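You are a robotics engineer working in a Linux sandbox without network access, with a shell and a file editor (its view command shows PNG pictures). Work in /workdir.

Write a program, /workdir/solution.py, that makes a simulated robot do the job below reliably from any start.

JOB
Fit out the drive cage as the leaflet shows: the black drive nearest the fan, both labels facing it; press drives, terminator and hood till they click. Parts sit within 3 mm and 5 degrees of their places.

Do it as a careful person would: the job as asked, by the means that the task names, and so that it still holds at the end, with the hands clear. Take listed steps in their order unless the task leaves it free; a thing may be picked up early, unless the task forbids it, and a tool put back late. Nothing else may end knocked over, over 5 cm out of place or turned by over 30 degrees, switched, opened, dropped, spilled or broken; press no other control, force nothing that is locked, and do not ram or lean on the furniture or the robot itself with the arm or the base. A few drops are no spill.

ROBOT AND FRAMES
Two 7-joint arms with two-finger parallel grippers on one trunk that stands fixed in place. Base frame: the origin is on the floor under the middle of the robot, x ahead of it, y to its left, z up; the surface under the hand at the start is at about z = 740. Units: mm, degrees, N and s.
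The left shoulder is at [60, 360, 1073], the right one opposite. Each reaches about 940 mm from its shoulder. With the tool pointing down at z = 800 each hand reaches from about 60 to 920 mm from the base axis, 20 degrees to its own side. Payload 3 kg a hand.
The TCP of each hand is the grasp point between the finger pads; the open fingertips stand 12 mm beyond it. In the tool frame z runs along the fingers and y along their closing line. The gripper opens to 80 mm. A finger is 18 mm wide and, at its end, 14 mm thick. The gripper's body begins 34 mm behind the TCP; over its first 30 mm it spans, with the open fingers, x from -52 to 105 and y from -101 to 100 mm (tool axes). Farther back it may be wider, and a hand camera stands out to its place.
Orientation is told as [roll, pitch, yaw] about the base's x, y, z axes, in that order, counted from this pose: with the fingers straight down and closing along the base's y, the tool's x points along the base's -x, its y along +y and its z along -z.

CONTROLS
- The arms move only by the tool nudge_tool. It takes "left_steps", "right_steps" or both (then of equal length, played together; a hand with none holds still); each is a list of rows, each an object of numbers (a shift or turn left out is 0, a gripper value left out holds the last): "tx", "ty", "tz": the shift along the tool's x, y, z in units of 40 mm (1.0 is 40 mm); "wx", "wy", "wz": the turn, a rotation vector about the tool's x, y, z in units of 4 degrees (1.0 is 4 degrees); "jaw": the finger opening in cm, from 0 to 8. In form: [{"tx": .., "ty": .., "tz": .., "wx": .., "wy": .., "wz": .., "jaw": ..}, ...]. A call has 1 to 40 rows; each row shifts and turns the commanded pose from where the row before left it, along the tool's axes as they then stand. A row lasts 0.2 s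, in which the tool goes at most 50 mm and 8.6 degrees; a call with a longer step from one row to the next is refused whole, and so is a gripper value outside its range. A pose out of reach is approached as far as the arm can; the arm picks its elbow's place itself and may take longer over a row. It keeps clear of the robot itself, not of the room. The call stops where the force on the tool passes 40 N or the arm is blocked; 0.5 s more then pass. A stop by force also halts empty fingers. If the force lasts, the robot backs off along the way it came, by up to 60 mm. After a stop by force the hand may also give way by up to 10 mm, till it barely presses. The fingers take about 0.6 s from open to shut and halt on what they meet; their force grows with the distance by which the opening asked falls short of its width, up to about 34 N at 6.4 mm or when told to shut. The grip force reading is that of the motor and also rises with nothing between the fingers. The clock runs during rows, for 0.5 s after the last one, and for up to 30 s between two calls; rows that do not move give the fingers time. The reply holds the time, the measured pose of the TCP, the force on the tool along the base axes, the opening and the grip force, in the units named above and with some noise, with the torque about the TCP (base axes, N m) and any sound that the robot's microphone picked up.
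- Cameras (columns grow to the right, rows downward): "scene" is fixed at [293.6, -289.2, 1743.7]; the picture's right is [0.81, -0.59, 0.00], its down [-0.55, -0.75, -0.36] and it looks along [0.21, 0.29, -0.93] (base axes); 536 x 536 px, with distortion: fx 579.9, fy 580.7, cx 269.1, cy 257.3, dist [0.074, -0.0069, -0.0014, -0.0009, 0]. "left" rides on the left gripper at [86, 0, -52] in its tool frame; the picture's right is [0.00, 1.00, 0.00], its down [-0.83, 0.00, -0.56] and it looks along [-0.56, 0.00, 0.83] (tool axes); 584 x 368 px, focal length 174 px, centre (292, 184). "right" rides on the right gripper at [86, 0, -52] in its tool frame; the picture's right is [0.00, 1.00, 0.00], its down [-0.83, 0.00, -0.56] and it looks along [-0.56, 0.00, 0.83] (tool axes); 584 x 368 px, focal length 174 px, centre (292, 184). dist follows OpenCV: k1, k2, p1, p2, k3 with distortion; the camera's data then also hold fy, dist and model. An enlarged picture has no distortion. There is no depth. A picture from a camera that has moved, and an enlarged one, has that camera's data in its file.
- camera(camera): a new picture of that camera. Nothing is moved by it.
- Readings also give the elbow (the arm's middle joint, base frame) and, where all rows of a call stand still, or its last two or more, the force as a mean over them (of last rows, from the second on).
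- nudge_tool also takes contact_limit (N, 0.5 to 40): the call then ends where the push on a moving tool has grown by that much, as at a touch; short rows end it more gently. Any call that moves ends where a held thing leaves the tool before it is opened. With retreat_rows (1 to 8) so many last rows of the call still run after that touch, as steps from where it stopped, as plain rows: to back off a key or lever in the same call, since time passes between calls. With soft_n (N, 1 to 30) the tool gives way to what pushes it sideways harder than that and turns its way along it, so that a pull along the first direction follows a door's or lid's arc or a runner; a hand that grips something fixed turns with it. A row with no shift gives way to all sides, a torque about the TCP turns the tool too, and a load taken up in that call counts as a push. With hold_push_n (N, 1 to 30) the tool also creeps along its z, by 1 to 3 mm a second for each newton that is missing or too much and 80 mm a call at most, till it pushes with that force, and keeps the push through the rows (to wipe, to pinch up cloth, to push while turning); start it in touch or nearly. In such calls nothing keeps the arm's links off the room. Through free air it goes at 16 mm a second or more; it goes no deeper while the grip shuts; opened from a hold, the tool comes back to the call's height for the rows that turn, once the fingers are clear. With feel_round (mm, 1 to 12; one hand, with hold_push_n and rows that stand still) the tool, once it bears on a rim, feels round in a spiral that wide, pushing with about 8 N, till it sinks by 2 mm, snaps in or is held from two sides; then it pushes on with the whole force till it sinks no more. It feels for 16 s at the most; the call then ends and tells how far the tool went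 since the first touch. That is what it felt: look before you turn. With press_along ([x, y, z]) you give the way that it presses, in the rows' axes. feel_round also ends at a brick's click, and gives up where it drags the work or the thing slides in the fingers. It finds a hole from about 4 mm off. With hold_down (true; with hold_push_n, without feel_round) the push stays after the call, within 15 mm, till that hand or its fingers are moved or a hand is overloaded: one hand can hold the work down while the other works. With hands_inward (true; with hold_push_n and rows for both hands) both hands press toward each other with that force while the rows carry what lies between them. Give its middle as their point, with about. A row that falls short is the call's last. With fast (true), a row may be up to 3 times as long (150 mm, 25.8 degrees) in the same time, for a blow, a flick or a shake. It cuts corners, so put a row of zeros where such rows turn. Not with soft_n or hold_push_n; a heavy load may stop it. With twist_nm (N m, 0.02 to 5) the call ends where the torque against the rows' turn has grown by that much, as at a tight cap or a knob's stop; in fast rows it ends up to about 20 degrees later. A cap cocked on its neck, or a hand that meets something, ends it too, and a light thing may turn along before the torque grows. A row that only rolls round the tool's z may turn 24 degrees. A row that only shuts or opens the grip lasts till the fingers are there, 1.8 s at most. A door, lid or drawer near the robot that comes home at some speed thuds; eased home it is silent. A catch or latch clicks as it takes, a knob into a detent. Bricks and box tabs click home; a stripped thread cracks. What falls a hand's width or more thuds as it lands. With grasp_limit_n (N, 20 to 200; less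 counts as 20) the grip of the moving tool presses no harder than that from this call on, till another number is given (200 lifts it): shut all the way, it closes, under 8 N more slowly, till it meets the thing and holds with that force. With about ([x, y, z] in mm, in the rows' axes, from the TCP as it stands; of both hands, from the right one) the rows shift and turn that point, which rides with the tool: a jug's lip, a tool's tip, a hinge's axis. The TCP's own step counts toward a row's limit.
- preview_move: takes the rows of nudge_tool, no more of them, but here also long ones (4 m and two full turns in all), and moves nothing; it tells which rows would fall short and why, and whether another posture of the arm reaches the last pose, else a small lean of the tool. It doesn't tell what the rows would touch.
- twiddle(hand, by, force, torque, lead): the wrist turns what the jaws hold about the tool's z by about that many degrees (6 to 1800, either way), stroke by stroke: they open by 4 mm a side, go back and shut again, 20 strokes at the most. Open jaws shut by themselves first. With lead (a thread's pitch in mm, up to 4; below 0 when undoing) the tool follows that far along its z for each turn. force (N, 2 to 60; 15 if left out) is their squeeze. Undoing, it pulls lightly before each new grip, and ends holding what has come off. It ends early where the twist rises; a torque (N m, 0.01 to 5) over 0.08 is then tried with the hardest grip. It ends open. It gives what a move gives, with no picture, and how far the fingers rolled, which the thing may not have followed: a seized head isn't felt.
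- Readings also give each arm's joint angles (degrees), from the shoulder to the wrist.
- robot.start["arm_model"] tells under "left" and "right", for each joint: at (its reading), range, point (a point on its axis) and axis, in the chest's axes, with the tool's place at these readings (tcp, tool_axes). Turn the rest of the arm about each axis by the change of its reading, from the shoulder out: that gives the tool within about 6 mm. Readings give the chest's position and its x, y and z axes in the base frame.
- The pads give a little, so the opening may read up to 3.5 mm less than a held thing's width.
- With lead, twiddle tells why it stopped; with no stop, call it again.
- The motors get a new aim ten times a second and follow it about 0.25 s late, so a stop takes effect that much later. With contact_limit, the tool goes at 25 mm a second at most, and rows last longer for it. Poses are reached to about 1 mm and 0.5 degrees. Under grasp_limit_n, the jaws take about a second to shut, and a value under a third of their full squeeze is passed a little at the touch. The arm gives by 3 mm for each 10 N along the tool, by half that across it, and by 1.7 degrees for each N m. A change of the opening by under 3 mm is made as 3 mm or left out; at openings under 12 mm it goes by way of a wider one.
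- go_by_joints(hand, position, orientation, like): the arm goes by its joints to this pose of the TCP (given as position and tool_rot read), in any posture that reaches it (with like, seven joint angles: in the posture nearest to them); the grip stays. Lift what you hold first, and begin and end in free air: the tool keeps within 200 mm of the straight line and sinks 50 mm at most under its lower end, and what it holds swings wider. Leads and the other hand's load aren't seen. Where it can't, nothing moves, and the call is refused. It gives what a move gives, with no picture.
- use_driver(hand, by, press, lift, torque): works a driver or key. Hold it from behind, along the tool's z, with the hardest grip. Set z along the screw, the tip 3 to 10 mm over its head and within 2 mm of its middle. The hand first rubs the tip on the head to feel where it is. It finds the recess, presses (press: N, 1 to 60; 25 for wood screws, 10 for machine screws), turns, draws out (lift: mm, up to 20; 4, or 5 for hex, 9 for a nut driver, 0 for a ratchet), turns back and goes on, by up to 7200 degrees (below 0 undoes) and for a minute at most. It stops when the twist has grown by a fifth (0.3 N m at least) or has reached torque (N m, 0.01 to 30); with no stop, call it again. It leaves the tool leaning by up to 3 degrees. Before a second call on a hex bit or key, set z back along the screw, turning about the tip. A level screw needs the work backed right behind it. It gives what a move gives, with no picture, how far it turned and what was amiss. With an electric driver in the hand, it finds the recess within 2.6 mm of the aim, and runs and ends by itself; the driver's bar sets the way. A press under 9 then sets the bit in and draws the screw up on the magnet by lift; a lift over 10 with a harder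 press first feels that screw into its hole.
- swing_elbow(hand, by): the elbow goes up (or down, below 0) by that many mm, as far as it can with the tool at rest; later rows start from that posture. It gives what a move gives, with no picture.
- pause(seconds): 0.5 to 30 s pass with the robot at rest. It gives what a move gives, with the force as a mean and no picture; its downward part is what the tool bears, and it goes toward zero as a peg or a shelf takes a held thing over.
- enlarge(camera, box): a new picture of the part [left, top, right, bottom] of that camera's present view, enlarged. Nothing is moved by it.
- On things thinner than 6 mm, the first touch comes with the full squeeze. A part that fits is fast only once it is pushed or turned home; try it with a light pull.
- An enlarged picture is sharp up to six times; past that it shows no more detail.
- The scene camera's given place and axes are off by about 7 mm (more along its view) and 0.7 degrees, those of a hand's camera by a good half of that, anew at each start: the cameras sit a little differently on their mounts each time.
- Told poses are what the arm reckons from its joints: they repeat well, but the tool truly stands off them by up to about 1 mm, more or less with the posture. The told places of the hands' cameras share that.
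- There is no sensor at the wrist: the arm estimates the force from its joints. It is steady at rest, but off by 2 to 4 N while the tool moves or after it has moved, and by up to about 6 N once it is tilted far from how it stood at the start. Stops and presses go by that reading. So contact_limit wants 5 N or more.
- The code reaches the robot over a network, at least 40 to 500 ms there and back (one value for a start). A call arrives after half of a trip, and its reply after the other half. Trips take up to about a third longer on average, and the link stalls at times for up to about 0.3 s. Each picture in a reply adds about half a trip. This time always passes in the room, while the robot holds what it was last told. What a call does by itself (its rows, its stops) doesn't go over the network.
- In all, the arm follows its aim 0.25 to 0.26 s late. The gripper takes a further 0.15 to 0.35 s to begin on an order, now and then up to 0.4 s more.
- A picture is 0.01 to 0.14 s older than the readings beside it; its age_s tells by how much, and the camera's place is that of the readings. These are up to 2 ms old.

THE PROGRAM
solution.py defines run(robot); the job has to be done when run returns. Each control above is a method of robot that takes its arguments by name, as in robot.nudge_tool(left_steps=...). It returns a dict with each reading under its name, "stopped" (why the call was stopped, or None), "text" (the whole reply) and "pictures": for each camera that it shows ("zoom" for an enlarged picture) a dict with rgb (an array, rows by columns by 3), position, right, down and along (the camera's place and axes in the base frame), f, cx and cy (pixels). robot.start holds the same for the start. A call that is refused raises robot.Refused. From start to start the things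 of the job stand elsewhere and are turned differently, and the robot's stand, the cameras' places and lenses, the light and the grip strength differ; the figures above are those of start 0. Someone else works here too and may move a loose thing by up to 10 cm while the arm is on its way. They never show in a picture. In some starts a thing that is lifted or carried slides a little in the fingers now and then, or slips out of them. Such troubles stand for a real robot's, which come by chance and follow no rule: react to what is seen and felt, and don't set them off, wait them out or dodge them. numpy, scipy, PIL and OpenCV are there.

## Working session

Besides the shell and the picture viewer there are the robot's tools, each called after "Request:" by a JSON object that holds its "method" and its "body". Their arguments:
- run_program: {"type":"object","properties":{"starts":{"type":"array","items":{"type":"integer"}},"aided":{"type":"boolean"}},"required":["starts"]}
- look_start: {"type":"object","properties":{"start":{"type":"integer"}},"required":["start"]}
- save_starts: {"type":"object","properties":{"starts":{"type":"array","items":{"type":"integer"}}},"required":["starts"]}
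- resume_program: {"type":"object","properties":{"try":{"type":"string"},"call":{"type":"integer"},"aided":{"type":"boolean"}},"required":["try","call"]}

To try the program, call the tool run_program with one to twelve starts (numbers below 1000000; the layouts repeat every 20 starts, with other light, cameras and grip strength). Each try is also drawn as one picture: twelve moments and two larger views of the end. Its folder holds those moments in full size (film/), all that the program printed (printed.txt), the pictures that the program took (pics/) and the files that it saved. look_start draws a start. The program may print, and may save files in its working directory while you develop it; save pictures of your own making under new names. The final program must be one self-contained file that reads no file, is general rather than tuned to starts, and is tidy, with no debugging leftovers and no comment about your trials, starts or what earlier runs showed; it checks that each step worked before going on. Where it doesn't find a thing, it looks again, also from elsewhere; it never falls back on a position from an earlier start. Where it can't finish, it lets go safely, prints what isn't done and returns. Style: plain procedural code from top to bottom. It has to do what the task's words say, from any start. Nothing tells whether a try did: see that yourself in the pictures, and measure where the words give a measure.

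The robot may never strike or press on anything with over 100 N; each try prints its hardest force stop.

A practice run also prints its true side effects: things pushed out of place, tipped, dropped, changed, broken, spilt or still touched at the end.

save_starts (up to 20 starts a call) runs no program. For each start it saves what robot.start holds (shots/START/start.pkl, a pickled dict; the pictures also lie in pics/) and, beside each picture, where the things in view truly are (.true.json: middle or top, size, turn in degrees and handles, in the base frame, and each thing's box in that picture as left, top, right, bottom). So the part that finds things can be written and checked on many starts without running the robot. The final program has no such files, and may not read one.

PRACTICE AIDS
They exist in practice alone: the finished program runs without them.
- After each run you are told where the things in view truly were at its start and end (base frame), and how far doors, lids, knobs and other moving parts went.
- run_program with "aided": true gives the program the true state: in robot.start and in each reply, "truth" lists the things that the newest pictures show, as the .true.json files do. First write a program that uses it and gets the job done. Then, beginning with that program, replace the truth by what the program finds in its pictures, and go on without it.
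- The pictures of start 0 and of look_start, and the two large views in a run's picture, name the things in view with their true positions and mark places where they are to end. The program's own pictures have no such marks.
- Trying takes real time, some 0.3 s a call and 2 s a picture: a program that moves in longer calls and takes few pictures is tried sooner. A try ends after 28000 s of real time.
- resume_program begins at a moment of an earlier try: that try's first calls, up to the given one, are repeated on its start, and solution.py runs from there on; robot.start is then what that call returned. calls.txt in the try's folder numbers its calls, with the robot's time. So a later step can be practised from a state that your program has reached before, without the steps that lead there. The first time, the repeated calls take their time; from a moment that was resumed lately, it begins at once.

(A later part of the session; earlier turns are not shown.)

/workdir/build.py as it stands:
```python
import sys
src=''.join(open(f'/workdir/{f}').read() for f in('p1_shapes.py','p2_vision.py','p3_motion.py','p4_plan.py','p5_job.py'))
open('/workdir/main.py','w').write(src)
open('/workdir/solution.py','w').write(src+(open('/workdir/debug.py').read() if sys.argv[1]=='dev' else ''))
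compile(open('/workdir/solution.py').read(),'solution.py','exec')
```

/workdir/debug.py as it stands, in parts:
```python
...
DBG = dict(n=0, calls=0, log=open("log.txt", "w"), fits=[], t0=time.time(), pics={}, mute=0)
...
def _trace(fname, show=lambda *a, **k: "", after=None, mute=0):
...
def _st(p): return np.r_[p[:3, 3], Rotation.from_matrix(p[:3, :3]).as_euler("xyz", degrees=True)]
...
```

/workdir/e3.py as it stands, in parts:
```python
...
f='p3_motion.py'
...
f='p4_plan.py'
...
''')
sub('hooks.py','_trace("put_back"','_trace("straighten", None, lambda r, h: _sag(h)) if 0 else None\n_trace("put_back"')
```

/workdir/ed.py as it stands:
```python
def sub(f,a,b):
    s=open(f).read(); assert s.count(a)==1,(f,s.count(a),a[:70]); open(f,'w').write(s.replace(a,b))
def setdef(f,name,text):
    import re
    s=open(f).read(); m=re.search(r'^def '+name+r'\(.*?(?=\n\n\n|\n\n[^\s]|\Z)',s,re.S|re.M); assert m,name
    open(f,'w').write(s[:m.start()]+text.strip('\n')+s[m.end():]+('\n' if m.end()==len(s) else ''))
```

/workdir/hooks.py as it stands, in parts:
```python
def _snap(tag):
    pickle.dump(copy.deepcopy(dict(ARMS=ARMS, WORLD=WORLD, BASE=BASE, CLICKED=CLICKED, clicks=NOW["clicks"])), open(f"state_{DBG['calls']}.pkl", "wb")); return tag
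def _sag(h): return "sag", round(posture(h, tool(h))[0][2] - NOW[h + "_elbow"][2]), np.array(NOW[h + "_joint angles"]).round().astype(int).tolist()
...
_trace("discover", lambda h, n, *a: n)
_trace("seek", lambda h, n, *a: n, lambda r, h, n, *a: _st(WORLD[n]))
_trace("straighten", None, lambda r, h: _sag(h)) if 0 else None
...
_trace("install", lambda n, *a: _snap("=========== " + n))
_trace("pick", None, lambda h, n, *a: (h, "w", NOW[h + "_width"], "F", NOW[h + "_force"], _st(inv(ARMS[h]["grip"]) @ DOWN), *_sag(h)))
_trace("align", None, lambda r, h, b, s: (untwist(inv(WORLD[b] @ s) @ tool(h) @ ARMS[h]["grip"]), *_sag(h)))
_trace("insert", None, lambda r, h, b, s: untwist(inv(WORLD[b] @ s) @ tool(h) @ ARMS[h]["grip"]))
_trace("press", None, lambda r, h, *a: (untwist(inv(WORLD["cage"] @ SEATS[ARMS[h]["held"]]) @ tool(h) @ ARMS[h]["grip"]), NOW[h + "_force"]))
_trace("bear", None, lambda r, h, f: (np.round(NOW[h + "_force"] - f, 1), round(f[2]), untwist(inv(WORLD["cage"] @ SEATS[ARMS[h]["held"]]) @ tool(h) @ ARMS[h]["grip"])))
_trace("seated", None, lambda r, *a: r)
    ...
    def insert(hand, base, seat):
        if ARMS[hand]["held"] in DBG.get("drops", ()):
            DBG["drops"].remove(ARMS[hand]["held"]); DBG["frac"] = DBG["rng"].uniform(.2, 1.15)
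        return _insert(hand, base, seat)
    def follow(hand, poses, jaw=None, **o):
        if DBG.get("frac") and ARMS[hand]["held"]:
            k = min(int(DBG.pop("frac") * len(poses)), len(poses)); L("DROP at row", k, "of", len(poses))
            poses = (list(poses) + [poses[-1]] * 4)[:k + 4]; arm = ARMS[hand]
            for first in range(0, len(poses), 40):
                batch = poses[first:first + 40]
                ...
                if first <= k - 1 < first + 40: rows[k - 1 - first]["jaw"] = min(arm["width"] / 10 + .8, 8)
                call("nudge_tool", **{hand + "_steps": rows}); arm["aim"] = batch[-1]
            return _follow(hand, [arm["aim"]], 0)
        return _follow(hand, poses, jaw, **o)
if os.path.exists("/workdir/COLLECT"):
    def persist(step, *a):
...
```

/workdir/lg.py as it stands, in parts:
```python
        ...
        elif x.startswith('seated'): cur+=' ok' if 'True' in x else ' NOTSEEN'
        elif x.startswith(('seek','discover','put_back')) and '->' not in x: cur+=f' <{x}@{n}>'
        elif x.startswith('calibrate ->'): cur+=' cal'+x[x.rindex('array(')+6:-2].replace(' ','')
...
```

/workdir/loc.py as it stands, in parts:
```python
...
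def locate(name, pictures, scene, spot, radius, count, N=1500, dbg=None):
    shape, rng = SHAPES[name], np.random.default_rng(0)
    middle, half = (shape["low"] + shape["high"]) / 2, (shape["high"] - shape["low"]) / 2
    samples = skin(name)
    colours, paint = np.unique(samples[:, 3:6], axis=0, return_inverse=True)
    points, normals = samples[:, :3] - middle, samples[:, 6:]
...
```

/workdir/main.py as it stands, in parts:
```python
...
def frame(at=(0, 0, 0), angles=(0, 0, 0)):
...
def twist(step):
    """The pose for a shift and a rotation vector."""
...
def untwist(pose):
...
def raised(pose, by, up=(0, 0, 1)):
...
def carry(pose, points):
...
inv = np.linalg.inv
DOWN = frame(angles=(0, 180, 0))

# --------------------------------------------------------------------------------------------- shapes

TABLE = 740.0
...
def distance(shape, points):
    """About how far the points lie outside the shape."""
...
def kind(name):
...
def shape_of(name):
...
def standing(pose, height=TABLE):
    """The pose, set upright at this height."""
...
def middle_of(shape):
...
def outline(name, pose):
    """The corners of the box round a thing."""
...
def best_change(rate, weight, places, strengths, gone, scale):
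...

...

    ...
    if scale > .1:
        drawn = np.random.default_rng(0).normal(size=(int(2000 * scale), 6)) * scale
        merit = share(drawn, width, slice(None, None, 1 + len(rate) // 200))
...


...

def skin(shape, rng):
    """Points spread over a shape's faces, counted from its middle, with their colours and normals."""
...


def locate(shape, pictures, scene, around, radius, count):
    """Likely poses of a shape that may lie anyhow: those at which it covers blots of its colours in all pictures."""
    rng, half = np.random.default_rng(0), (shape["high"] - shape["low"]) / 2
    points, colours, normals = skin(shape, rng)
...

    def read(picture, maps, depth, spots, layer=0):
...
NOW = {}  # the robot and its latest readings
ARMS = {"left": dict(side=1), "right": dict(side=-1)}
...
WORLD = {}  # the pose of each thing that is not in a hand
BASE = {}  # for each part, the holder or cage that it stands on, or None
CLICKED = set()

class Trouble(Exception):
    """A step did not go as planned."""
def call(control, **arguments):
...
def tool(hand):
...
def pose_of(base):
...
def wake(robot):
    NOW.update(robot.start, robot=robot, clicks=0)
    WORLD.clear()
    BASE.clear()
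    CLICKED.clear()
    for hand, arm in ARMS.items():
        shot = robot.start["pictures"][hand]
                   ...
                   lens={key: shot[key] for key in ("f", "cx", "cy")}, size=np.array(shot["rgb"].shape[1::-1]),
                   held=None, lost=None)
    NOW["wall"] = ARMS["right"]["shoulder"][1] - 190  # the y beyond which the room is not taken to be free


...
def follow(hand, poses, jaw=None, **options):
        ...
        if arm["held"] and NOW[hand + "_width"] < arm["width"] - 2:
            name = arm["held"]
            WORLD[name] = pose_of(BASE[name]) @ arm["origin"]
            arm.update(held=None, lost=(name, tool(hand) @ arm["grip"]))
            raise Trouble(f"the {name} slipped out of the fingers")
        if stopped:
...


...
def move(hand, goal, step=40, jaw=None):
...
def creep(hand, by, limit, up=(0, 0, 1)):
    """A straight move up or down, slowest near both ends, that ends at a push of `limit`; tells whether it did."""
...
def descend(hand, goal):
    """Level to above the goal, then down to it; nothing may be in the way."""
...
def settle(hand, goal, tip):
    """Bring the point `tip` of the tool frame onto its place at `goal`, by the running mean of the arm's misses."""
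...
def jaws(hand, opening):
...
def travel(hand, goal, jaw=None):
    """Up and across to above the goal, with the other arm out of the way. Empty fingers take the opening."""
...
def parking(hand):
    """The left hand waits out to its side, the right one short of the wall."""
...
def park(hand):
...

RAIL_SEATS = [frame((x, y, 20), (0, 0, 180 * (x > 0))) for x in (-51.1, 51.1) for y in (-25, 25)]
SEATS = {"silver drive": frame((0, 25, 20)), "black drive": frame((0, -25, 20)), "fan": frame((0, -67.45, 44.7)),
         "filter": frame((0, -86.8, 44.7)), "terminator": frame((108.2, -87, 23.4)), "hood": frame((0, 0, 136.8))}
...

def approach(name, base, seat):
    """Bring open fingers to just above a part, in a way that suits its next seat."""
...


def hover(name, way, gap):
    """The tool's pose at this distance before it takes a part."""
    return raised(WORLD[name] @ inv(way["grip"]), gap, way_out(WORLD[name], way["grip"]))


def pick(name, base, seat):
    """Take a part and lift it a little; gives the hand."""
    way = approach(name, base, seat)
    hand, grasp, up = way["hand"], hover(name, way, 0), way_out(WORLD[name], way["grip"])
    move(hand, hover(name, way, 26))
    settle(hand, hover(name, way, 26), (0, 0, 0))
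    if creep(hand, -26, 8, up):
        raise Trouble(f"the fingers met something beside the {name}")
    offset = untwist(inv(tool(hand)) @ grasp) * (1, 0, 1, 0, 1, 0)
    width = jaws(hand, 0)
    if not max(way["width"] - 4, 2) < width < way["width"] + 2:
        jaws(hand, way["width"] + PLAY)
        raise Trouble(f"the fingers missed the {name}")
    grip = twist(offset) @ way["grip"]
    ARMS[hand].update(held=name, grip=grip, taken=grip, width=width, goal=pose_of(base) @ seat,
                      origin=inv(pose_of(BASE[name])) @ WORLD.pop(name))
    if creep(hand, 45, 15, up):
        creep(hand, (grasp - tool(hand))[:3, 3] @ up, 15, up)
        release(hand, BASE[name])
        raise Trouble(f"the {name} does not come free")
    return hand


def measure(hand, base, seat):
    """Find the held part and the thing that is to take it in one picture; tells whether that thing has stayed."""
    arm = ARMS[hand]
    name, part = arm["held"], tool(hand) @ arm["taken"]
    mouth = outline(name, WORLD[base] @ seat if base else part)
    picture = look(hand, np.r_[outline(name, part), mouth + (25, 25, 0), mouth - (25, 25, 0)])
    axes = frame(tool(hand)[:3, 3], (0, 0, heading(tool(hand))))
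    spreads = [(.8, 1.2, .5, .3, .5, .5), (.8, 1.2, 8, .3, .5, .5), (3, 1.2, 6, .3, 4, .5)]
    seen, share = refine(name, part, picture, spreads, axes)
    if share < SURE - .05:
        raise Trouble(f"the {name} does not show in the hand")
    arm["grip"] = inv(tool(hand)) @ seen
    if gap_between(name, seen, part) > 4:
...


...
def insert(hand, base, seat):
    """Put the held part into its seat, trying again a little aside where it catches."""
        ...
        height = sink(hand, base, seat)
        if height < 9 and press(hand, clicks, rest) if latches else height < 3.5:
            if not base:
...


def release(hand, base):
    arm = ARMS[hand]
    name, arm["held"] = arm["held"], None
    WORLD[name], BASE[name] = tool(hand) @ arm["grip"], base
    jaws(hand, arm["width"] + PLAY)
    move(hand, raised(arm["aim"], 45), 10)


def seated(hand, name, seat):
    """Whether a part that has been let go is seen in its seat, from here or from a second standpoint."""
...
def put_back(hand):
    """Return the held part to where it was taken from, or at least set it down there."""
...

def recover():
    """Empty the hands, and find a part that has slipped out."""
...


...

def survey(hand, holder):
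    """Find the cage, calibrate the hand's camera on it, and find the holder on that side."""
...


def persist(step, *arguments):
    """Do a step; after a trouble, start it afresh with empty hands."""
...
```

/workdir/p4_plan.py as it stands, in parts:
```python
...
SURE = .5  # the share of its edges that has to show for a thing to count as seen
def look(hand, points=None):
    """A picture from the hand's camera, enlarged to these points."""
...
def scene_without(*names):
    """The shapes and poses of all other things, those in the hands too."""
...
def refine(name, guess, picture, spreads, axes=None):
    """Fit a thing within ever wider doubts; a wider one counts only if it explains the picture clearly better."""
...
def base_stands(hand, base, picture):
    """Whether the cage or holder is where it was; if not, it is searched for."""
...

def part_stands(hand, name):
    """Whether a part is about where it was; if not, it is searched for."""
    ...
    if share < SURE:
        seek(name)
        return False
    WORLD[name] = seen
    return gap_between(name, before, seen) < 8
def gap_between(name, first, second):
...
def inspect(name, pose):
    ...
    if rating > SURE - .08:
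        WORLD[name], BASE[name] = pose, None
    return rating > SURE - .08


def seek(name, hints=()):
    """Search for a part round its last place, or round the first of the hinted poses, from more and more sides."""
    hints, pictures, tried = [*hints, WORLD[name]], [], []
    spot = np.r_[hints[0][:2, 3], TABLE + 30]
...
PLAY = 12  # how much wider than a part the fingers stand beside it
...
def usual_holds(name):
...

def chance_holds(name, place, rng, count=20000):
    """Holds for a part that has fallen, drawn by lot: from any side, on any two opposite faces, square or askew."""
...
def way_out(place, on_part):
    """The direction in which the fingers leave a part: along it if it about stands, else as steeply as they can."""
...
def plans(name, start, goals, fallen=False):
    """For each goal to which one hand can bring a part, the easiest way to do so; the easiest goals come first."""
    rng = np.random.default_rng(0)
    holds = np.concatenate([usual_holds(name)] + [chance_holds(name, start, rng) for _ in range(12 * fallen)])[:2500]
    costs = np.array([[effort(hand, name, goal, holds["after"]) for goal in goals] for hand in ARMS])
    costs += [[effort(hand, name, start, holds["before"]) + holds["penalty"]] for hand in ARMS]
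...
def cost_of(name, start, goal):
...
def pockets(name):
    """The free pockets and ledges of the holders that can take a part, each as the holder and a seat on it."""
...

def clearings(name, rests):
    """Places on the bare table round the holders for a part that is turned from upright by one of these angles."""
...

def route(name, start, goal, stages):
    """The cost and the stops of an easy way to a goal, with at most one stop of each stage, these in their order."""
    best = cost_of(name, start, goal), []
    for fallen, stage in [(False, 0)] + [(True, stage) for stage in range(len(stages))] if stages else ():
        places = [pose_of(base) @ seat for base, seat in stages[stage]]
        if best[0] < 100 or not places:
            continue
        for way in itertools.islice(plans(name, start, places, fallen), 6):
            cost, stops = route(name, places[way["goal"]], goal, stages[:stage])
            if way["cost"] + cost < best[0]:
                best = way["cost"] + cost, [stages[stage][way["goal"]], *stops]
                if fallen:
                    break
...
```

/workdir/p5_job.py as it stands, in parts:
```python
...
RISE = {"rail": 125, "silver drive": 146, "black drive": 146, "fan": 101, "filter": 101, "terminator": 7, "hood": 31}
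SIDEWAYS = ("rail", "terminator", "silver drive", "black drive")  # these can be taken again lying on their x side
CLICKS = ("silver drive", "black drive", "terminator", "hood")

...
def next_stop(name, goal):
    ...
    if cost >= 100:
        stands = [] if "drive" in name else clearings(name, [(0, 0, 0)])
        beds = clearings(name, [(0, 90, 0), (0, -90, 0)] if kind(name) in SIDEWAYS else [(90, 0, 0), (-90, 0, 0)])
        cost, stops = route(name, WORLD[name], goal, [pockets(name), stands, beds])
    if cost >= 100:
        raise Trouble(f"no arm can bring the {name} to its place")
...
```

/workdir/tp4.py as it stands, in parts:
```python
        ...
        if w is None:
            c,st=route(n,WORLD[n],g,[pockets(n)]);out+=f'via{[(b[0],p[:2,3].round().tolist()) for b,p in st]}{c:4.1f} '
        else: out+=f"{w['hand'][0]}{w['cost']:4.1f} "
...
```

```bash
cd /workdir && python3 - <<'E'
from ed import *
sub('p4_plan.py','''    rng = np.random.default_rng(0)
    holds = np.concatenate([usual_holds(name)] + [chance_holds(name, start, rng) for _ in range(12 * fallen)])[:2500]
''','''    rng, holds = np.random.default_rng(0), usual_holds(name)
    for _ in range(40 * fallen):
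        if len(holds) < 1500:
            holds = np.r_[holds, chance_holds(name, start, rng)]
''')
setdef('p4_plan.py','clearings','''def clearings(name, rests, room):
    """Places on the bare table, with this much room, for a part that is turned from upright by one of these angles."""
    rng, spots = np.random.default_rng(0), []
    low, high = (NOW["back"] - 310, NOW["wall"] + 120, 0), (NOW["back"] - 90, WORLD["rail holder"][1, 3] + 290, 360)
    for (x, y, yaw), angles in zip(rng.uniform(low, high, (1000, 3)), itertools.cycle(rests)):
        pose = frame((x, y, 0), (0, 0, yaw)) @ frame(angles=angles) @ frame(-middle_of(shape_of(name)))
        pose = raised(pose, TABLE - outline(name, pose)[:, 2].min())
        points = carry(pose, shape_of(name)["points"][::5])
        if all(distance(shape, carry(inv(place), points)).min() > room for shape, place in scene_without(name)):
            spots.append((None, pose))
    return spots[:80]
''')
setdef('p4_plan.py','route','''def route(name, start, goal, stages):
    """The cost and the stops of an easy way to a goal, with at most one stop of each stage, these in their order."""
    best = cost_of(name, start, goal), []
    for fallen, stage in [(False, 0)] + [(True, stage) for stage in range(len(stages))] if stages else ():
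        places = [pose_of(base) @ seat for base, seat in stages[stage]]
        for way in itertools.islice(plans(name, start, places, fallen), 6) if places and best[0] >= 100 else ():
            if way["cost"] + 15 * (stage > 1) < best[0]:
                cost, stops = route(name, places[way["goal"]], goal, stages[:stage])
                if way["cost"] + cost < best[0]:
                    best = way["cost"] + cost, [stages[stage][way["goal"]], *stops]
    return best
''')
sub('p5_job.py','''        stands = [] if "drive" in name else clearings(name, [(0, 0, 0)])
        beds = clearings(name, [(0, 90, 0), (0, -90, 0)] if kind(name) in SIDEWAYS else [(90, 0, 0), (-90, 0, 0)])
        cost, stops = route(name, WORLD[name], goal, [pockets(name), stands, beds])
''','''        stands = [] if "drive" in name else clearings(name, [(0, 0, 0)], 35)
        beds = [clearings(name, [rest, -rest], 55) for rest in np.array([(0, 90, 0), (90, 0, 0)])]
        cost, stops = route(name, WORLD[name], goal, [pockets(name), stands, *beds])
''')
sub('p5_job.py','''SIDEWAYS = ("rail", "terminator", "silver drive", "black drive")  # these can be taken again lying on their x side
''','')
E
python3 build.py dev; F="i in (5,10,11,21,29,36,56,66,70,74,75,35,52,25,19,65)"; (OMP_NUM_THREADS=1 timeout 570 python3 tr.py 0 "$F" > o1.txt 2>&1 & OMP_NUM_THREADS=1 timeout 570 python3 tr.py 1 "$F" > o2.txt 2>&1; wait; sort -n o1.txt o2.txt | sed 's/  */ /g')
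```

```text
5 fan z[-3. 9. -2.] at[461. 265. 26.] cuts0: [r w30 sk[-4. -0.] c5.9 lean18>3 -> table [0 1 0]] [r w30 sk[0. 0.] c12.9 lean50>40 -> rail holder] [r w29 sk[0. 0.] c0.0 lean0>0 -> cage] 65 s
10 rail 2 z[-10. 1. -1.] at[774. 84. 3.] cuts0: [l w33 sk[0. 0.] c7.7 lean3>3 -> table [-1 0 0]] [l w33 sk[0. 0.] c13.2 lean31>59 -> rail holder] [l w4 sk[-0. -0.] c1.0 lean10>10 -> cage] 53 s
11 rail 3 z[10. -3. 0.] at[569. 39. 8.] cuts0: [r w33 sk[-16. 0.] c20.2 lean30>65 -> table [0 0 1]] [r w4 sk[0. 0.] c0.0 lean0>0 -> cage] 26 s
19 rail 2 z[-9. 0. -4.] at[712. 270. 27.] cuts0: [l w33 sk[ 2. 12.] c14.6 lean55>58 -> rail holder] [l w4 sk[-0. -0.] c1.6 lean15>15 -> cage] 3 s
21 rail 4 z[-10. -0. -0.] at[ 707. -206. 9.] cuts0: XXX 32 s
25 filter z[ -0. -10. 0.] at[515. -45. 3.] cuts0: [l w30 sk[0. 0.] c15.2 lean45>44 -> table [0 0 1]] [l w30 sk[0. 0.] c0.0 lean0>0 -> cage] 25 s
29 rail 2 z[-10. -0. 1.] at[716. 147. 19.] cuts0: [l w30 sk[3. 0.] c5.6 lean1>6 -> table [-1 0 0]] [l w33 sk[0. 0.] c14.4 lean25>65 -> rail holder] [l w4 sk[0. 0.] c0.0 lean0>0 -> cage] 42 s
35 filter z[ 0. 10. -2.] at[714. 134. 29.] cuts0: XXX 37 s
36 terminator z[10. -0. -0.] at[ 582. -114. 10.] cuts0: [l w37 sk[0. 0.] c4.4 lean1>0 -> table [1 0 0]] [l w47 sk[ 0. -2.] c12.4 lean24>66 -> table [0 0 1]] [l w47 sk[0. 0.] c0.0 lean0>0 -> cage] 16 s
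52 hood z[ -0. -0. -10.] at[401. -43. 27.] cuts0: [l w3 sk[0. 0.] c10.7 lean30>60 -> table [-1 0 0]] [l w12 sk[0. 0.] c7.0 lean65>25 -> cage] 6 s
56 hood z[ -0. -0. -10.] at[ 458. -131. 27.] cuts0: [r w3 sk[ 0. 18.] c16.4 lean35>55 -> table [ 0 -1 0]] [r w34 sk[0. 0.] c13.0 lean56>34 -> table [-1 0 0]] [r w12 sk[0. 0.] c7.2 lean65>25 -> drive holder] [r w57 sk[0. 0.] c1.2 lean0>0 -> cage] 34 s
65 rail 3 z[-10. -0. -0.] at[547. 229. 13.] cuts0: [l w27 sk[-0. -0.] c15.3 lean47>44 -> rail holder] [r w4 sk[-0. -0.] c0.7 lean5>5 -> cage] 13 s
66 rail 4 z[-10. 0. 0.] at[684. 143. 2.] cuts0: [l w33 sk[0. 0.] c5.5 lean2>2 -> table [-1 0 0]] [l w33 sk[0. 0.] c13.2 lean31>59 -> rail holder] [l w4 sk[0. 0.] c0.7 lean0>0 -> cage] 36 s
70 filter z[ -0. -10. -0.] at[692. 27. 11.] cuts0: XXX 30 s
74 fan z[-0. 4. -9.] at[554. 4. 135.] cuts0: [l w25 sk[-5. -0.] c11.6 lean35>61 -> table [-1 0 0]] [l w25 sk[0. 0.] c12.1 lean55>35 -> rail holder] [l w29 sk[0. 0.] c1.3 lean0>0 -> cage] 13 s
75 filter z[ 1. -10. -0.] at[456. 41. 8.] cuts0: XXX 31 s
```

```bash
cd /workdir && python3 - <<'E'
from ed import *
import re
# ---- p3
sub('p3_motion.py','''BASE = {}  # for each part, the holder or cage that it stands on, or None
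''','''BASE = {}  # for each part, the holder or cage that it stands on; None if it lies loose
HINTS = {}  # for a part that has slipped out, the poses at which it may have come to rest
''')
sub('p3_motion.py','''    WORLD.clear()
    BASE.clear()
    CLICKED.clear()
''','''    for notes in (WORLD, BASE, HINTS, CLICKED):
        notes.clear()
''')
sub('p3_motion.py','''                   held=None, lost=None)''','''                   held=None)''')
sub('p3_motion.py','''            name = arm["held"]
            WORLD[name] = pose_of(BASE[name]) @ arm["origin"]
            arm.update(held=None, lost=(name, tool(hand) @ arm["grip"]))
''','''            name, arm["held"] = arm["held"], None
            WORLD[name], BASE[name] = pose_of(BASE[name]) @ arm["origin"], None
            HINTS[name] = [standing(tool(hand) @ arm["grip"], TABLE - shape_of(name)["low"][2]), arm["goal"]]
''')
# ---- p4
setdef('p4_plan.py','part_stands','''def check_part(hand, name):
    """Look at a part that is about to be taken, and note its pose; it has to be about where it was."""
    before = WORLD[name]
    picture = look(hand, outline(name, before))
    axes = frame(outline(name, before).mean(0))
    seen, share = refine(name, before, picture, [(2, 2, .05, .05, .05, 2), (4, 4, 2, 3, 3, 3)], axes)
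    if share > SURE:
        WORLD[name] = seen
    if gap_between(name, before, seen) > 8 if share > SURE else BASE[name]:
        BASE[name] = None
        raise Trouble(f"the {name} is not where it was")
''')
sub('p4_plan.py','''def seek(name, hints=()):
    """Search for a part round its last place, or round the first of the hinted poses, from more and more sides."""
    hints, pictures, tried = [*hints, WORLD[name]], [], []''','''def seek(name):
    """Search for a part round its last place, or below where it slipped out, from more and more sides."""
    hints, pictures, tried = [*HINTS.get(name, ()), WORLD[name]], [], []''')
sub('p4_plan.py','''        WORLD[name], BASE[name] = pose, None
''','''        WORLD[name], HINTS[name] = pose, []
''')
sub('p4_plan.py','''            seek(name)
            BASE[name] = holder
''','''            seek(name)
''')
sub('p4_plan.py','''    rng, holds = np.random.default_rng(0), usual_holds(name)
''','''    holds = usual_holds(name)
''')
sub('p4_plan.py','chance_holds(name, start, rng)]','chance_holds(name, start)]')
sub('p4_plan.py','def chance_holds(name, place, rng, count=20000):','def chance_holds(name, place, count=20000):')
sub('p4_plan.py','''    rng, spots = np.random.default_rng(0), []
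    low, high = (NOW["back"]''','''    spots = []
    low, high = (NOW["back"]''')
s=open('p4_plan.py').read();s=s.replace('rng.','LOT.');open('p4_plan.py','w').write(s)
s=open('p2_vision.py').read()
s=s.replace('np.random.default_rng(0).normal(size=(int(2000','np.random.default_rng(0).normal(size=(int(2000')
s=s.replace('def skin(shape, rng):','def skin(shape):').replace('skin(shape, rng)','skin(shape)').replace('rng, half = np.random.default_rng(0), (shape','half = (shape').replace('rng.','LOT.')
open('p2_vision.py','w').write(s)
sub('p1_shapes.py','''DOWN = frame(angles=(0, 180, 0))
''','''DOWN = frame(angles=(0, 180, 0))
LOT = np.random.default_rng(0)
''')
setdef('p4_plan.py','route','''def route(name, start, goal, stages):
    """The cost of an easy way to a goal, with at most one stop of each stage, the last stage first; its first leg."""
    way = next(plans(name, start, [pose_of(goal[0]) @ goal[1]]), None)
    best = (way["cost"], way, goal) if way else (np.inf, None, None)
    for fallen, stage in [(False, 0)] + [(True, stage) for stage in range(len(stages))] if stages else ():
        places = [pose_of(base) @ seat for base, seat in stages[stage]]
        for way in itertools.islice(plans(name, start, places, fallen), 6) if places and not best[1] else ():
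            if way["cost"] + 15 * (stage > 1) < best[0]:
                cost = way["cost"] + route(name, places[way["goal"]], goal, stages[:stage])[0]
                if cost < best[0]:
                    best = cost, way, stages[stage][way["goal"]]
    return best
''')
# ---- p5
s=open('p5_job.py').read()
a,b=s.index('def approach'),s.index('def measure')
s=s[:a]+'''def hover(name, way, gap):
    """The tool's pose at this distance before it takes a part."""
    return raised(WORLD[name] @ way["before"], gap, way_out(WORLD[name], way["before"]))


def approach(name, way):
    """Bring open fingers round a part, looking at it on the way."""
    hand, home, up = way["hand"], BASE[name], way_out(WORLD[name], way["before"])
    travel(hand, hover(name, way, 45), way["opening"])
    if home and not base_stands(hand, home, look(hand, outline(home, WORLD[home]))):
        raise Trouble(f"the {home} has moved")
    if tool(hand)[2, 3] > hover(name, way, 45)[2, 3] + 20:
        check_part(hand, name)
        descend(hand, hover(name, way, 45))
    check_part(hand, name)
    move(hand, hover(name, way, 26))
    settle(hand, hover(name, way, 26), (0, 0, 0))
    if creep(hand, -26, 8, up):
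        if (tool(hand) - hover(name, way, 0))[:3, 3] @ up > 3:
            raise Trouble(f"the fingers met something beside the {name}")
        move(hand, raised(tool(hand), 1, up))


def pick(name, way, goal):
    """Take a part and lift it a little."""
    approach(name, way)
    hand, grasp, up = way["hand"], hover(name, way, 0), way_out(WORLD[name], way["before"])
    grip = twist(untwist(inv(tool(hand)) @ grasp) * (1, 0, 1, 0, 1, 0)) @ inv(way["after"])
    width = jaws(hand, 0)
    if not max(way["width"] - 4.5, 1.5) < width < way["opening"] - PLAY + 3:
        jaws(hand, way["opening"])
        raise Trouble(f"the fingers missed the {name}")
    ARMS[hand].update(held=name, grip=grip, taken=grip, width=min(width, way["width"]), goal=goal,
                      origin=inv(pose_of(BASE[name])) @ WORLD.pop(name))
    if creep(hand, 45, 15, up):
        creep(hand, (grasp - tool(hand))[:3, 3] @ up, 15, up)
        release(hand, BASE[name])
        raise Trouble(f"the {name} does not come free")


'''+s[b:]
a=s.index('def recover')
s=s[:a]+'''def next_leg(name, goal):
    """The next way and stop for a part: the goal, else a pocket, else the table, standing or first lying on it."""
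    _, way, stop = route(name, WORLD[name], goal, [pockets(name)])
    if not way:
        stands = [] if "drive" in name else clearings(name, [(0, 0, 0)], 35)
        beds = [clearings(name, [rest, -rest], 55) for rest in np.array([(0, 90, 0), (90, 0, 0)])]
        _, way, stop = route(name, WORLD[name], goal, [pockets(name), stands, *beds])
    if not way:
        raise Trouble(f"no arm can bring the {name} to its place")
    return way, stop


def install(name, seat):
    """Bring a part to its seat in the cage, in one leg or several."""
    for _ in range(6):
        if name in CLICKED:
            return
        if not BASE[name]:
            seek(name)
        if name == "hood":
            seat = min((seat, seat @ HALF_TURN), key=lambda pose: cost_of(name, WORLD[name], WORLD["cage"] @ pose))
        way, (base, stop) = next_leg(name, ("cage", seat))
        pick(name, way, pose_of(base) @ stop)
        insert(way["hand"], base, stop)
        release(way["hand"], base)
        WORLD[name] = pose_of(base) @ stop
        if base == "cage" and (seated(way["hand"], name, seat) or name in CLICKED):
            return
        if base == "cage":
            BASE[name] = None
            break
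    raise Trouble(f"the {name} does not sit in its place")


'''+s[s.index('def survey'):s.index('def persist')]+'''def empty_hands():
    for hand, arm in ARMS.items():
        if arm["held"]:
            put_back(hand)


def attempt(step, *arguments):
    """Do a step and tell whether it worked; after a trouble, the hands are emptied."""
    try:
        step(*arguments)
        return True
    except Trouble as trouble:
        print(f"Trouble: {trouble}.")
    empty_hands()
    return False


def fit_out(to_do):
    """Install the listed parts in their order and strike them off; a troublesome rail waits for the other rails."""
    for hand, arm in ARMS.items():
        move(hand, raised(arm["aim"], max(parking(hand)[2, 3] - arm["aim"][2, 3], 0)))
    for hand, holder in (("right", "drive holder"), ("left", "rail holder")):
        if not any(attempt(survey, hand, holder) for _ in range(4)):
            return
    costs = np.array([[cost_of(name, WORLD[name], WORLD["cage"] @ seat) for seat in RAIL_SEATS] for name in RAILS])
    seats = {RAILS[i]: RAIL_SEATS[j] for i, j in zip(*linear_sum_assignment((costs + 1) ** 2))} | SEATS
    troubles = dict.fromkeys(to_do, 0)
    while to_do and max(troubles.values()) < 8:
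        name = min((name for name in to_do if kind(name) == kind(to_do[0])), key=lambda name: troubles[name] // 2)
        if attempt(install, name, seats[name]):
            to_do.remove(name)
        else:
            troubles[name] += 1


def run(robot):
    wake(robot)
    to_do = RAILS + list(SEATS)
    for step in (lambda: fit_out(to_do), empty_hands, lambda: park("left"), lambda: park("right")):
        try:
            step()
        except Trouble as trouble:
            print(f"Trouble: {trouble}.")
    print(f"Not done: {', '.join(to_do)}." if to_do else "The cage is fitted out.")
'''
s=s.replace('RAIL_SEATS = [','RAILS = [f"rail {number}" for number in (1, 2, 3, 4)]\nRAIL_SEATS = [')
open('p5_job.py','w').write(s)
sub('p1_shapes.py','DOWN = frame(angles=(0, 180, 0))\n','DOWN, HALF_TURN = frame(angles=(0, 180, 0)), frame(angles=(0, 0, 180))\n')
sub('p5_job.py','''    spreads = [(.8, 1.2, .5, .3, .5, .5), (.8, 1.2, 8, .3, .5, .5), (3, 1.2, 6, .3, 4, .5)]
''','''    spreads = [(.8, 1.2, .5, .3, .5, .5), (.8, 1.2, 8, .3, .5, .5), (3, 1.2, 6, .3, 4, .5)]
    if not BASE[name]:
        spreads = [(1.5, 1.2, 1.5, .7, 1.5, .7), (3, 1.5, 6, 3, 4, 4), (5, 3, 6, 8, 8, 12)]
''')
sub('p5_job.py','''if latches else height < 3.5:''','''if latches else height < (3.5 if base else 15):''')
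sub('p5_job.py','''    jaws(hand, arm["width"] + PLAY)
''','''    jaws(hand, NOW[hand + "_width"] + PLAY)
''')
# ---- hooks
s=open('hooks.py').read()
s=s[:s.index('if os.path.exists("/workdir/COLLECT")')]
s=s.replace('_trace("seek", lambda h, n, *a: n, lambda r, h, n, *a: _st(WORLD[n]))','''def _tru(name, pose):
    TN = {'rail':'guide rail','fan':'fan cassette','filter':'dust filter','terminator':'terminator','hood':'cage hood','black drive':'black disk drive','silver drive':'silver disk drive'}
    c = outline(name, pose).mean(0); T = [t for t in NOW.get("truth") or [] if t["name"] == TN[kind(name)] and "centre" in t]
    if not T: return "no truth"
    t = min(T, key=lambda t: np.linalg.norm(c - t["centre"]))
    return f"err {c - t['centre']} tilt {np.degrees(np.arccos(pose[2, 2])):.0f}/{t.get('tilt')} at {c.round()} zrow {pose[2, :3]}"
_trace("seek", lambda n: n, lambda r, n: _tru(n, WORLD[n]))
_trace("inspect", None, lambda r, n, p: r)
_trace("ranked", None, lambda r, n, g, *a: (len(g), [(round(float(x), 2), _tru(n, p)[:44]) for p, x in r[:4]]), 1)
_trace("next_leg", None, lambda r, n, g: (_snap(""), r[0]["hand"], "cost", round(float(r[0]["cost"]), 1), "w", round(float(r[0]["width"])), "skew", untwist(inv(r[0]["after"]) @ r[0]["before"])[3:], "lean", [round(float(np.degrees(np.arccos(-(p @ r[0]["after"])[2, 2])))) for p in (WORLD[n], pose_of(r[1][0]) @ r[1][1])], "to", r[1][0], _st(r[1][1]), "tool on part", _st(r[0]["after"] @ DOWN)))
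_trace("measure", None, lambda r, h, b, s: _tru(ARMS[h]["held"], tool(h) @ ARMS[h]["grip"]))''')
s=s.replace('''_trace("pick", None, lambda h, n, *a: (h, "w", NOW[h + "_width"], "F", NOW[h + "_force"], _st(inv(ARMS[h]["grip"]) @ DOWN), *_sag(h)))''','''_trace("pick", None, lambda r, n, w, g: (lambda h: (h, "w", NOW[h + "_width"], "F", NOW[h + "_force"], _st(inv(ARMS[h]["grip"]) @ DOWN), *_sag(h)))(w["hand"]))''')
s=s.replace('inv(WORLD[b] @ s)','inv(pose_of(b) @ s)').replace('''_trace("bear", None, lambda r, h, f: (np.round(NOW[h + "_force"] - f, 1), round(f[2]), untwist(inv(WORLD["cage"] @ SEATS[ARMS[h]["held"]]) @ tool(h) @ ARMS[h]["grip"])))''','''_trace("bear", None, lambda r, h, f: (np.round(NOW[h + "_force"] - f, 1), round(f[2]), untwist(inv(ARMS[h]["goal"]) @ tool(h) @ ARMS[h]["grip"])))''')
s=s.replace('''call("nudge_tool", **{hand + "_steps": rows}); arm["aim"] = batch[-1]''','''st = call("nudge_tool", **{hand + "_steps": rows})["stopped"]; arm["aim"] = tool(hand) if st else batch[-1]
                if st: break''')
s=s.replace('CLICKED=CLICKED, clicks=NOW["clicks"])','CLICKED=CLICKED, HINTS=HINTS, keep={k: NOW.get(k) for k in ("clicks", "wall", "back")})')
s=s.replace('''DBG["frac"] = DBG["rng"].uniform(.2, 1.15)''','''DBG["frac"] = DBG["rng"].uniform(.2, 1.1)''')
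open('hooks.py','w').write(s)
sub('tp4.py',"c,st=route(n,WORLD[n],g,[pockets(n)]);out+=f'via{[(b[0],p[:2,3].round().tolist()) for b,p in st]}{c:4.1f} '","c,w,st=route(n,WORLD[n],(None,g),[pockets(n)]);out+=f'via{st[0][0],st[1][:2,3].round().tolist()}{c:4.1f} '")
E
python3 build.py dev && python3 tp4.py "[0,3,12]" && python3 -m pyflakes main.py 2>&1 | head; grep -n "LOT\|rng" main.py | cut -c1-140
```

```text
 0 l 0.0 l 0.0 l 0.0 r 0.0 r 1.1 r 1.2 r 0.4 r 0.0 via('r', [52.0, -50.0]) 0.3 r 0.0  1 s
 3 l 0.3 l 0.0 l 0.0 l 0.8 r 1.7 r 2.8 l 1.7 l 2.8 via('r', [66.0, -50.0]) 5.2 r 0.0  1 s
12 l 0.7 l 1.8 r 5.0 r 2.7 r 0.1 r 0.1 via('r', [55.0, -75.0]) 0.3 r 1.9 r 0.9 r 0.0  1 s
python3.13: No module named pyflakes
62:LOT = np.random.default_rng(0)
398:        drawn = np.random.default_rng(0).normal(size=(int(2000 * scale), 6)) * scale
481:        rays = unit(size * LOT.uniform(-.5, .5, (int(70 / abs(size @ way) / (1 / size).sum()) + 3, 3)) - 3e3 * way)
516:    cloud, odds = LOT.uniform((-radius, -radius, 0), (radius, radius, 200), (300000, 3)) + (*around[:2], TABLE), 0
522:    states = np.c_[LOT.choice(cloud, 1500, p=odds / odds.sum()), Rotation.from_quat(LOT.normal(size=(1500, 4))).as_rotvec()]
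525:        change = LOT.normal(size=states.shape) * LOT.uniform(0, 1.2 * step, (len(states), 1))
1060:    closing = np.r_[np.eye(3), -np.eye(3)][LOT.integers(6, size=count)]
1061:    along = unit(np.cross(closing, LOT.normal(size=(count, 3))))
1062:    at = LOT.uniform(shape["low"] - 12, shape["high"] + 12, (count, 3))
1063:    skew = LOT.uniform(-1, 1, (count, 3)) * (20, 0, 32) * (LOT.random((count, 3)) < .5)
1170:    for (x, y, yaw), angles in zip(LOT.uniform(low, high, (1000, 3)), itertools.cycle(rests)):
```

```bash
cd /workdir && python3 - <<'E'
from ed import *
sub('p5_job.py','''        if name in CLICKED:
            return
        if not BASE[name]:''','''        if name in CLICKED:
            WORLD[name], BASE[name] = WORLD["cage"] @ seat, "cage"
            return
        if not BASE[name]:''')
sub('p5_job.py','''        release(hand, BASE[name])
        raise Trouble(f"the {name} does not come free")''','''        release(hand, BASE[name])
        if name in CLICKS and gap_between(name, WORLD[name], WORLD["cage"] @ SEATS[name]) < 3:
            CLICKED.add(name)
        raise Trouble(f"the {name} does not come free")''')
open('hooks.py','a').write('''
if os.path.exists("/workdir/ONLY"):
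    _fit_out = fit_out
    def fit_out(to_do):
        to_do[:] = eval(open("/workdir/ONLY").read()); return _fit_out(to_do)
''')
s=open('lg.py').read()
s=s.replace("elif x.startswith(('seek','discover','put_back'))","""elif x.startswith('next_leg'):
            k=re.match(r"next_leg -> \\('', '(.)\\w+', 'cost', (\\S+), 'w', (\\d+), 'skew', array\\((.*?)\\), 'lean', (.*?\\]), 'to', (.*?),",x)
            if k[6]!="'cage'" or float(k[2])>6: cur+=f" {{c{k[2]} w{k[3]} sk{re.sub(r'[.][0-9]*| ','',k[4])} {k[5].replace(' ','')} {k[6]}}}"
        elif x.startswith('seek ->'): cur+=' found:'+re.sub(r' +',' ',x[8:])
        elif x.startswith('DROP at'): cur+=' DROP'
        elif x.startswith(('seek','discover','put_back'))""")
open('lg.py','w').write(s)
E
echo 'RAILS' > DROPS; echo 'RAILS' > ONLY; python3 build.py dev
```

```text
(no output)
```

Request:
{"method": "run_program", "body": {"starts": [40,41,42,46], "aided": true}}

```text
start 40: the program ran to its end; ended at 2548 s after 1137 calls; force stops 0; side effects: none; picture: runs/023_start40/film.png
truly, at the start (base frame, mm): drive cage middle [627.0, -92.0, 812.0], turned 69.0 degrees; guide rail middle [594.0, 268.0, 823.0], turned 91.0 degrees; guide rail middle [595.0, 216.0, 823.0], turned 91.0 degrees; guide rail middle [596.0, 164.0, 823.0], turned -89.0 degrees; guide rail middle [597.0, 112.0, 823.0], turned -89.0 degrees; fan cassette middle [507.0, 240.0, 801.0], turned -89.0 degrees; dust filter middle [509.0, 136.0, 801.0], turned -89.0 degrees; silver disk drive middle [657.0, -335.0, 828.0], turned -93.0 degrees; black disk drive middle [598.0, -331.0, 828.0], turned -93.0 degrees; terminator middle [528.0, -429.0, 771.0], turned -93.0 degrees; cage hood middle [508.0, -326.0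, 777.0], turned -93.0 degrees; drive holder middle [572.0, -360.0, 765.0], turned -93.0 degrees; rail holder middle [558.0, 189.0, 762.0], turned -89.0 degrees; drive cage leaflet middle [898.0, 25.0, 873.0], turned -92.0 degrees
truly, at the end (base frame, mm): drive cage middle [627.0, -92.0, 812.0], turned 69.0 degrees; guide rail middle [490.0, 8.0, 744.0], turned 142.0 degrees; guide rail middle [608.0, 154.0, 823.0], turned 92.0 degrees; guide rail middle [597.0, 165.0, 823.0], turned -89.0 degrees; guide rail middle [572.0, -214.0, 744.0], turned -173.0 degrees; fan cassette middle [507.0, 240.0, 801.0], turned -89.0 degrees; dust filter middle [509.0, 136.0, 801.0], turned -89.0 degrees; silver disk drive middle [657.0, -335.0, 828.0], turned -93.0 degrees; black disk drive middle [598.0, -331.0, 828.0], turned -93.0 degrees; terminator middle [528.0, -429.0, 771.0], turned -93.0 degrees; cage hood middle [508.0, -326.0, 777.0], turned -93.0 degrees; drive holder middle [572.0, -360.0, 765.0], turned -93.0 degrees
Trouble: the rail 1 slipped out of the fingers.
Trouble: the fingers missed the rail 1.
Trouble: the rail 2 slipped out of the fingers.
Trouble: the fingers missed the rail 2.
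Trouble: the rail 3 is not where it was.
Trouble: the fingers missed the rail 3.
Trouble: the rail 4 is not where it was.
Trouble: the rail 4 slipped out of the fingers.
Trouble: the rail 1 was not found.
Trouble: the rail 1 was not found.
Trouble: the rail 2 was not found.
Trouble: the rail 2 was not found.
Trouble: the rail 3 slipped out of the fingers.
Trouble: the rail 3 could not be lined up.
Trouble: no arm can bring the rail 4 to its place.
solution.py:1507: UserWarning: Gimbal lock detected. Setting third angle to zero since it is not possible to uniquely determine all angles.
  if after: L(" ", fname, "->", after(r, *a, **k))
Trouble: the rail 4 slipped out of the fingers.
Trouble: the rail 1 was not found.
Trouble: the fingers missed the rail 1.
Trouble: the rail 2 was not found.
Trouble: the rail 2 was not found.
Trouble: the rail 3 could not be lined up.
Trouble: the rail 3 could not be lined up.
Trouble: no arm can bring the rail 4 to its place.
Trouble: no arm can bring the rail 4 to its place.
Trouble: the fingers missed the rail 1.
Trouble: the fingers missed the rail 1.
Not done: rail 1, rail 2, rail 3, rail 4.
real s 2365 pics 305 clicks 0

start 41: the program ran to its end; ended at 1112 s after 469 calls; force stops 0; side effects: none; picture: runs/023_start41/film.png
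truly, at the start (base frame, mm): drive cage middle [674.0, -81.0, 812.0], turned -91.0 degrees; guide rail middle [714.0, 266.0, 823.0], turned 83.0 degrees; guide rail middle [708.0, 215.0, 823.0], turned 83.0 degrees; guide rail middle [701.0, 163.0, 823.0], turned -97.0 degrees; guide rail middle [695.0, 112.0, 823.0], turned -97.0 degrees; fan cassette middle [623.0, 251.0, 801.0], turned -97.0 degrees; dust filter middle [611.0, 148.0, 801.0], turned -97.0 degrees; silver disk drive middle [742.0, -290.0, 828.0], turned -79.0 degrees; black disk drive middle [683.0, -302.0, 828.0], turned -79.0 degrees; terminator middle [640.0, -415.0, 771.0], turned -79.0 degrees; cage hood middle [557.0, -288.0, 775.0], turned -79.0 degrees; rail holder middle [667.0, 194.0, 762.0], turned -97.0 degrees; drive holder middle [665.0, -336.0, 765.0], turned -79.0 degrees
truly, at the end (base frame, mm): drive cage middle [674.0, -80.0, 812.0], turned -91.0 degrees; guide rail middle [733.0, -4.0, 833.0], turned 89.0 degrees; guide rail middle [683.0, 22.0, 812.0], turned 90.0 degrees; guide rail middle [668.0, 30.0, 812.0], turned -90.0 degrees; guide rail middle [732.0, -106.0, 833.0], turned -91.0 degrees; fan cassette middle [623.0, 251.0, 801.0], turned -97.0 degrees; dust filter middle [611.0, 148.0, 801.0], turned -97.0 degrees; silver disk drive middle [742.0, -290.0, 828.0], turned -79.0 degrees; black disk drive middle [683.0, -302.0, 828.0], turned -79.0 degrees; terminator middle [640.0, -415.0, 771.0], turned -79.0 degrees; cage hood middle [557.0, -288.0, 775.0], turned -79.0 degrees
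Trouble: the rail 1 slipped out of the fingers.
Trouble: the rail 2 slipped out of the fingers.
Trouble: the rail 2 does not come free.
Trouble: the rail 3 slipped out of the fingers.
Trouble: the fingers missed the rail 3.
Trouble: the rail 4 slipped out of the fingers.
Trouble: the rail 2 does not come free.
Trouble: the left arm did not arrive (out of reach).
Trouble: the left arm did not arrive (out of reach).
Trouble: the rail 3 was not found.
Trouble: the left arm did not arrive (out of reach).
Trouble: the left arm did not arrive (out of reach).
Trouble: the rail 3 was not found.
Trouble: the rail 3 was not found.
Trouble: the left arm did not arrive (out of reach).
Trouble: the left arm did not arrive (out of reach).
Not done: rail 2, rail 3.
real s 1132 pics 148 clicks 0

start 42: the program ran to its end; ended at 1010 s after 369 calls; force stops 0; side effects: none; picture: runs/023_start42/film.png
truly, at the start (base frame, mm): drive cage middle [693.0, -99.0, 812.0], turned -84.0 degrees; guide rail middle [708.0, 218.0, 823.0], turned 90.0 degrees; guide rail middle [708.0, 166.0, 823.0], turned 90.0 degrees; guide rail middle [708.0, 114.0, 823.0], turned -90.0 degrees; guide rail middle [708.0, 62.0, 823.0], turned -90.0 degrees; fan cassette middle [620.0, 192.0, 801.0], turned -90.0 degrees; dust filter middle [620.0, 88.0, 801.0], turned -90.0 degrees; silver disk drive middle [740.0, -354.0, 828.0], turned -97.0 degrees; black disk drive middle [681.0, -346.0, 828.0], turned -97.0 degrees; terminator middle [605.0, -440.0, 771.0], turned -97.0 degrees; cage hood middle [536.0, -333.0, 777.0], turned 72.0 degrees; drive holder middle [653.0, -373.0, 765.0], turned -97.0 degrees; rail holder middle [670.0, 140.0, 762.0], turned -90.0 degrees
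truly, at the end (base frame, mm): drive cage middle [693.0, -99.0, 812.0], turned -84.0 degrees; guide rail middle [743.0, -17.0, 833.0], turned 96.0 degrees; guide rail middle [693.0, -22.0, 833.0], turned 96.0 degrees; guide rail middle [703.0, -124.0, 833.0], turned -84.0 degrees; guide rail middle [703.0, -222.0, 749.0], turned 96.0 degrees; fan cassette middle [620.0, 192.0, 801.0], turned -90.0 degrees; dust filter middle [620.0, 88.0, 801.0], turned -90.0 degrees; silver disk drive middle [740.0, -354.0, 828.0], turned -97.0 degrees; black disk drive middle [681.0, -346.0, 828.0], turned -97.0 degrees; terminator middle [605.0, -440.0, 771.0], turned -97.0 degrees; cage hood middle [536.0, -333.0, 777.0], turned 72.0 degrees
Trouble: the rail 1 slipped out of the fingers.
Trouble: the rail 2 slipped out of the fingers.
Trouble: the rail 3 slipped out of the fingers.
Trouble: the rail 4 slipped out of the fingers.
solution.py:1507: UserWarning: Gimbal lock detected. Setting third angle to zero since it is not possible to uniquely determine all angles.
  if after: L(" ", fname, "->", after(r, *a, **k))
Trouble: the fingers missed the rail 4.
Trouble: no arm can bring the rail 4 to its place.
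Trouble: no arm can bring the rail 4 to its place.
Trouble: no arm can bring the rail 4 to its place.
Trouble: no arm can bring the rail 4 to its place.
Trouble: no arm can bring the rail 4 to its place.
Trouble: no arm can bring the rail 4 to its place.
Not done: rail 4.
real s 1201 pics 109 clicks 0

start 46: the program ran to its end; ended at 1766 s after 756 calls; force stops 0; side effects: none; picture: runs/023_start46/film.png
truly, at the start (base frame, mm): drive cage middle [605.0, -65.0, 812.0], turned -7.0 degrees; guide rail middle [594.0, 316.0, 823.0], turned 80.0 degrees; guide rail middle [585.0, 265.0, 823.0], turned 80.0 degrees; guide rail middle [576.0, 213.0, 823.0], turned -100.0 degrees; guide rail middle [566.0, 162.0, 823.0], turned -100.0 degrees; fan cassette middle [503.0, 306.0, 801.0], turned -100.0 degrees; dust filter middle [484.0, 204.0, 801.0], turned -100.0 degrees; silver disk drive middle [635.0, -259.0, 828.0], turned -90.0 degrees; black disk drive middle [575.0, -258.0, 828.0], turned -90.0 degrees; terminator middle [511.0, -360.0, 771.0], turned -90.0 degrees; cage hood middle [485.0, -258.0, 777.0], turned -90.0 degrees; rail holder middle [543.0, 246.0, 762.0], turned -100.0 degrees; drive holder middle [551.0, -288.0, 765.0], turned -90.0 degrees; drive cage leaflet middle [897.0, -48.0, 873.0], turned -89.0 degrees
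truly, at the end (base frame, mm): drive cage middle [605.0, -65.0, 812.0], turned -7.0 degrees; guide rail middle [632.0, -62.0, 833.0], turned -7.0 degrees; guide rail middle [638.0, -12.0, 833.0], turned -7.0 degrees; guide rail middle [528.0, -208.0, 788.0], turned -121.0 degrees; guide rail middle [536.0, 1.0, 833.0], turned 172.0 degrees; fan cassette middle [503.0, 306.0, 801.0], turned -100.0 degrees; dust filter middle [484.0, 204.0, 801.0], turned -100.0 degrees; silver disk drive middle [635.0, -259.0, 828.0], turned -90.0 degrees; black disk drive middle [575.0, -258.0, 828.0], turned -90.0 degrees; terminator middle [511.0, -360.0, 771.0], turned -90.0 degrees; cage hood middle [485.0, -258.0, 777.0], turned -91.0 degrees; drive holder middle [551.0, -288.0, 765.0], turned -90.0 degrees
Trouble: the rail 1 slipped out of the fingers.
solution.py:1507: UserWarning: Gimbal lock detected. Setting third angle to zero since it is not possible to uniquely determine all angles.
  if after: L(" ", fname, "->", after(r, *a, **k))
Trouble: the rail 1 does not go home.
Trouble: the rail 2 slipped out of the fingers.
Trouble: the rail 2 was not found.
Trouble: the rail 3 slipped out of the fingers.
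Trouble: no arm can bring the rail 3 to its place.
Trouble: the rail 4 slipped out of the fingers.
Trouble: the fingers missed the rail 2.
Trouble: the rail 2 was not found.
Trouble: no arm can bring the rail 3 to its place.
Trouble: no arm can bring the rail 3 to its place.
Trouble: the rail 2 was not found.
Trouble: the rail 2 was not found.
Trouble: no arm can bring the rail 3 to its place.
Trouble: no arm can bring the rail 3 to its place.
Trouble: the rail 2 was not found.
Trouble: the rail 2 was not found.
Not done: rail 2, rail 3.
real s 1904 pics 210 clicks 0
```

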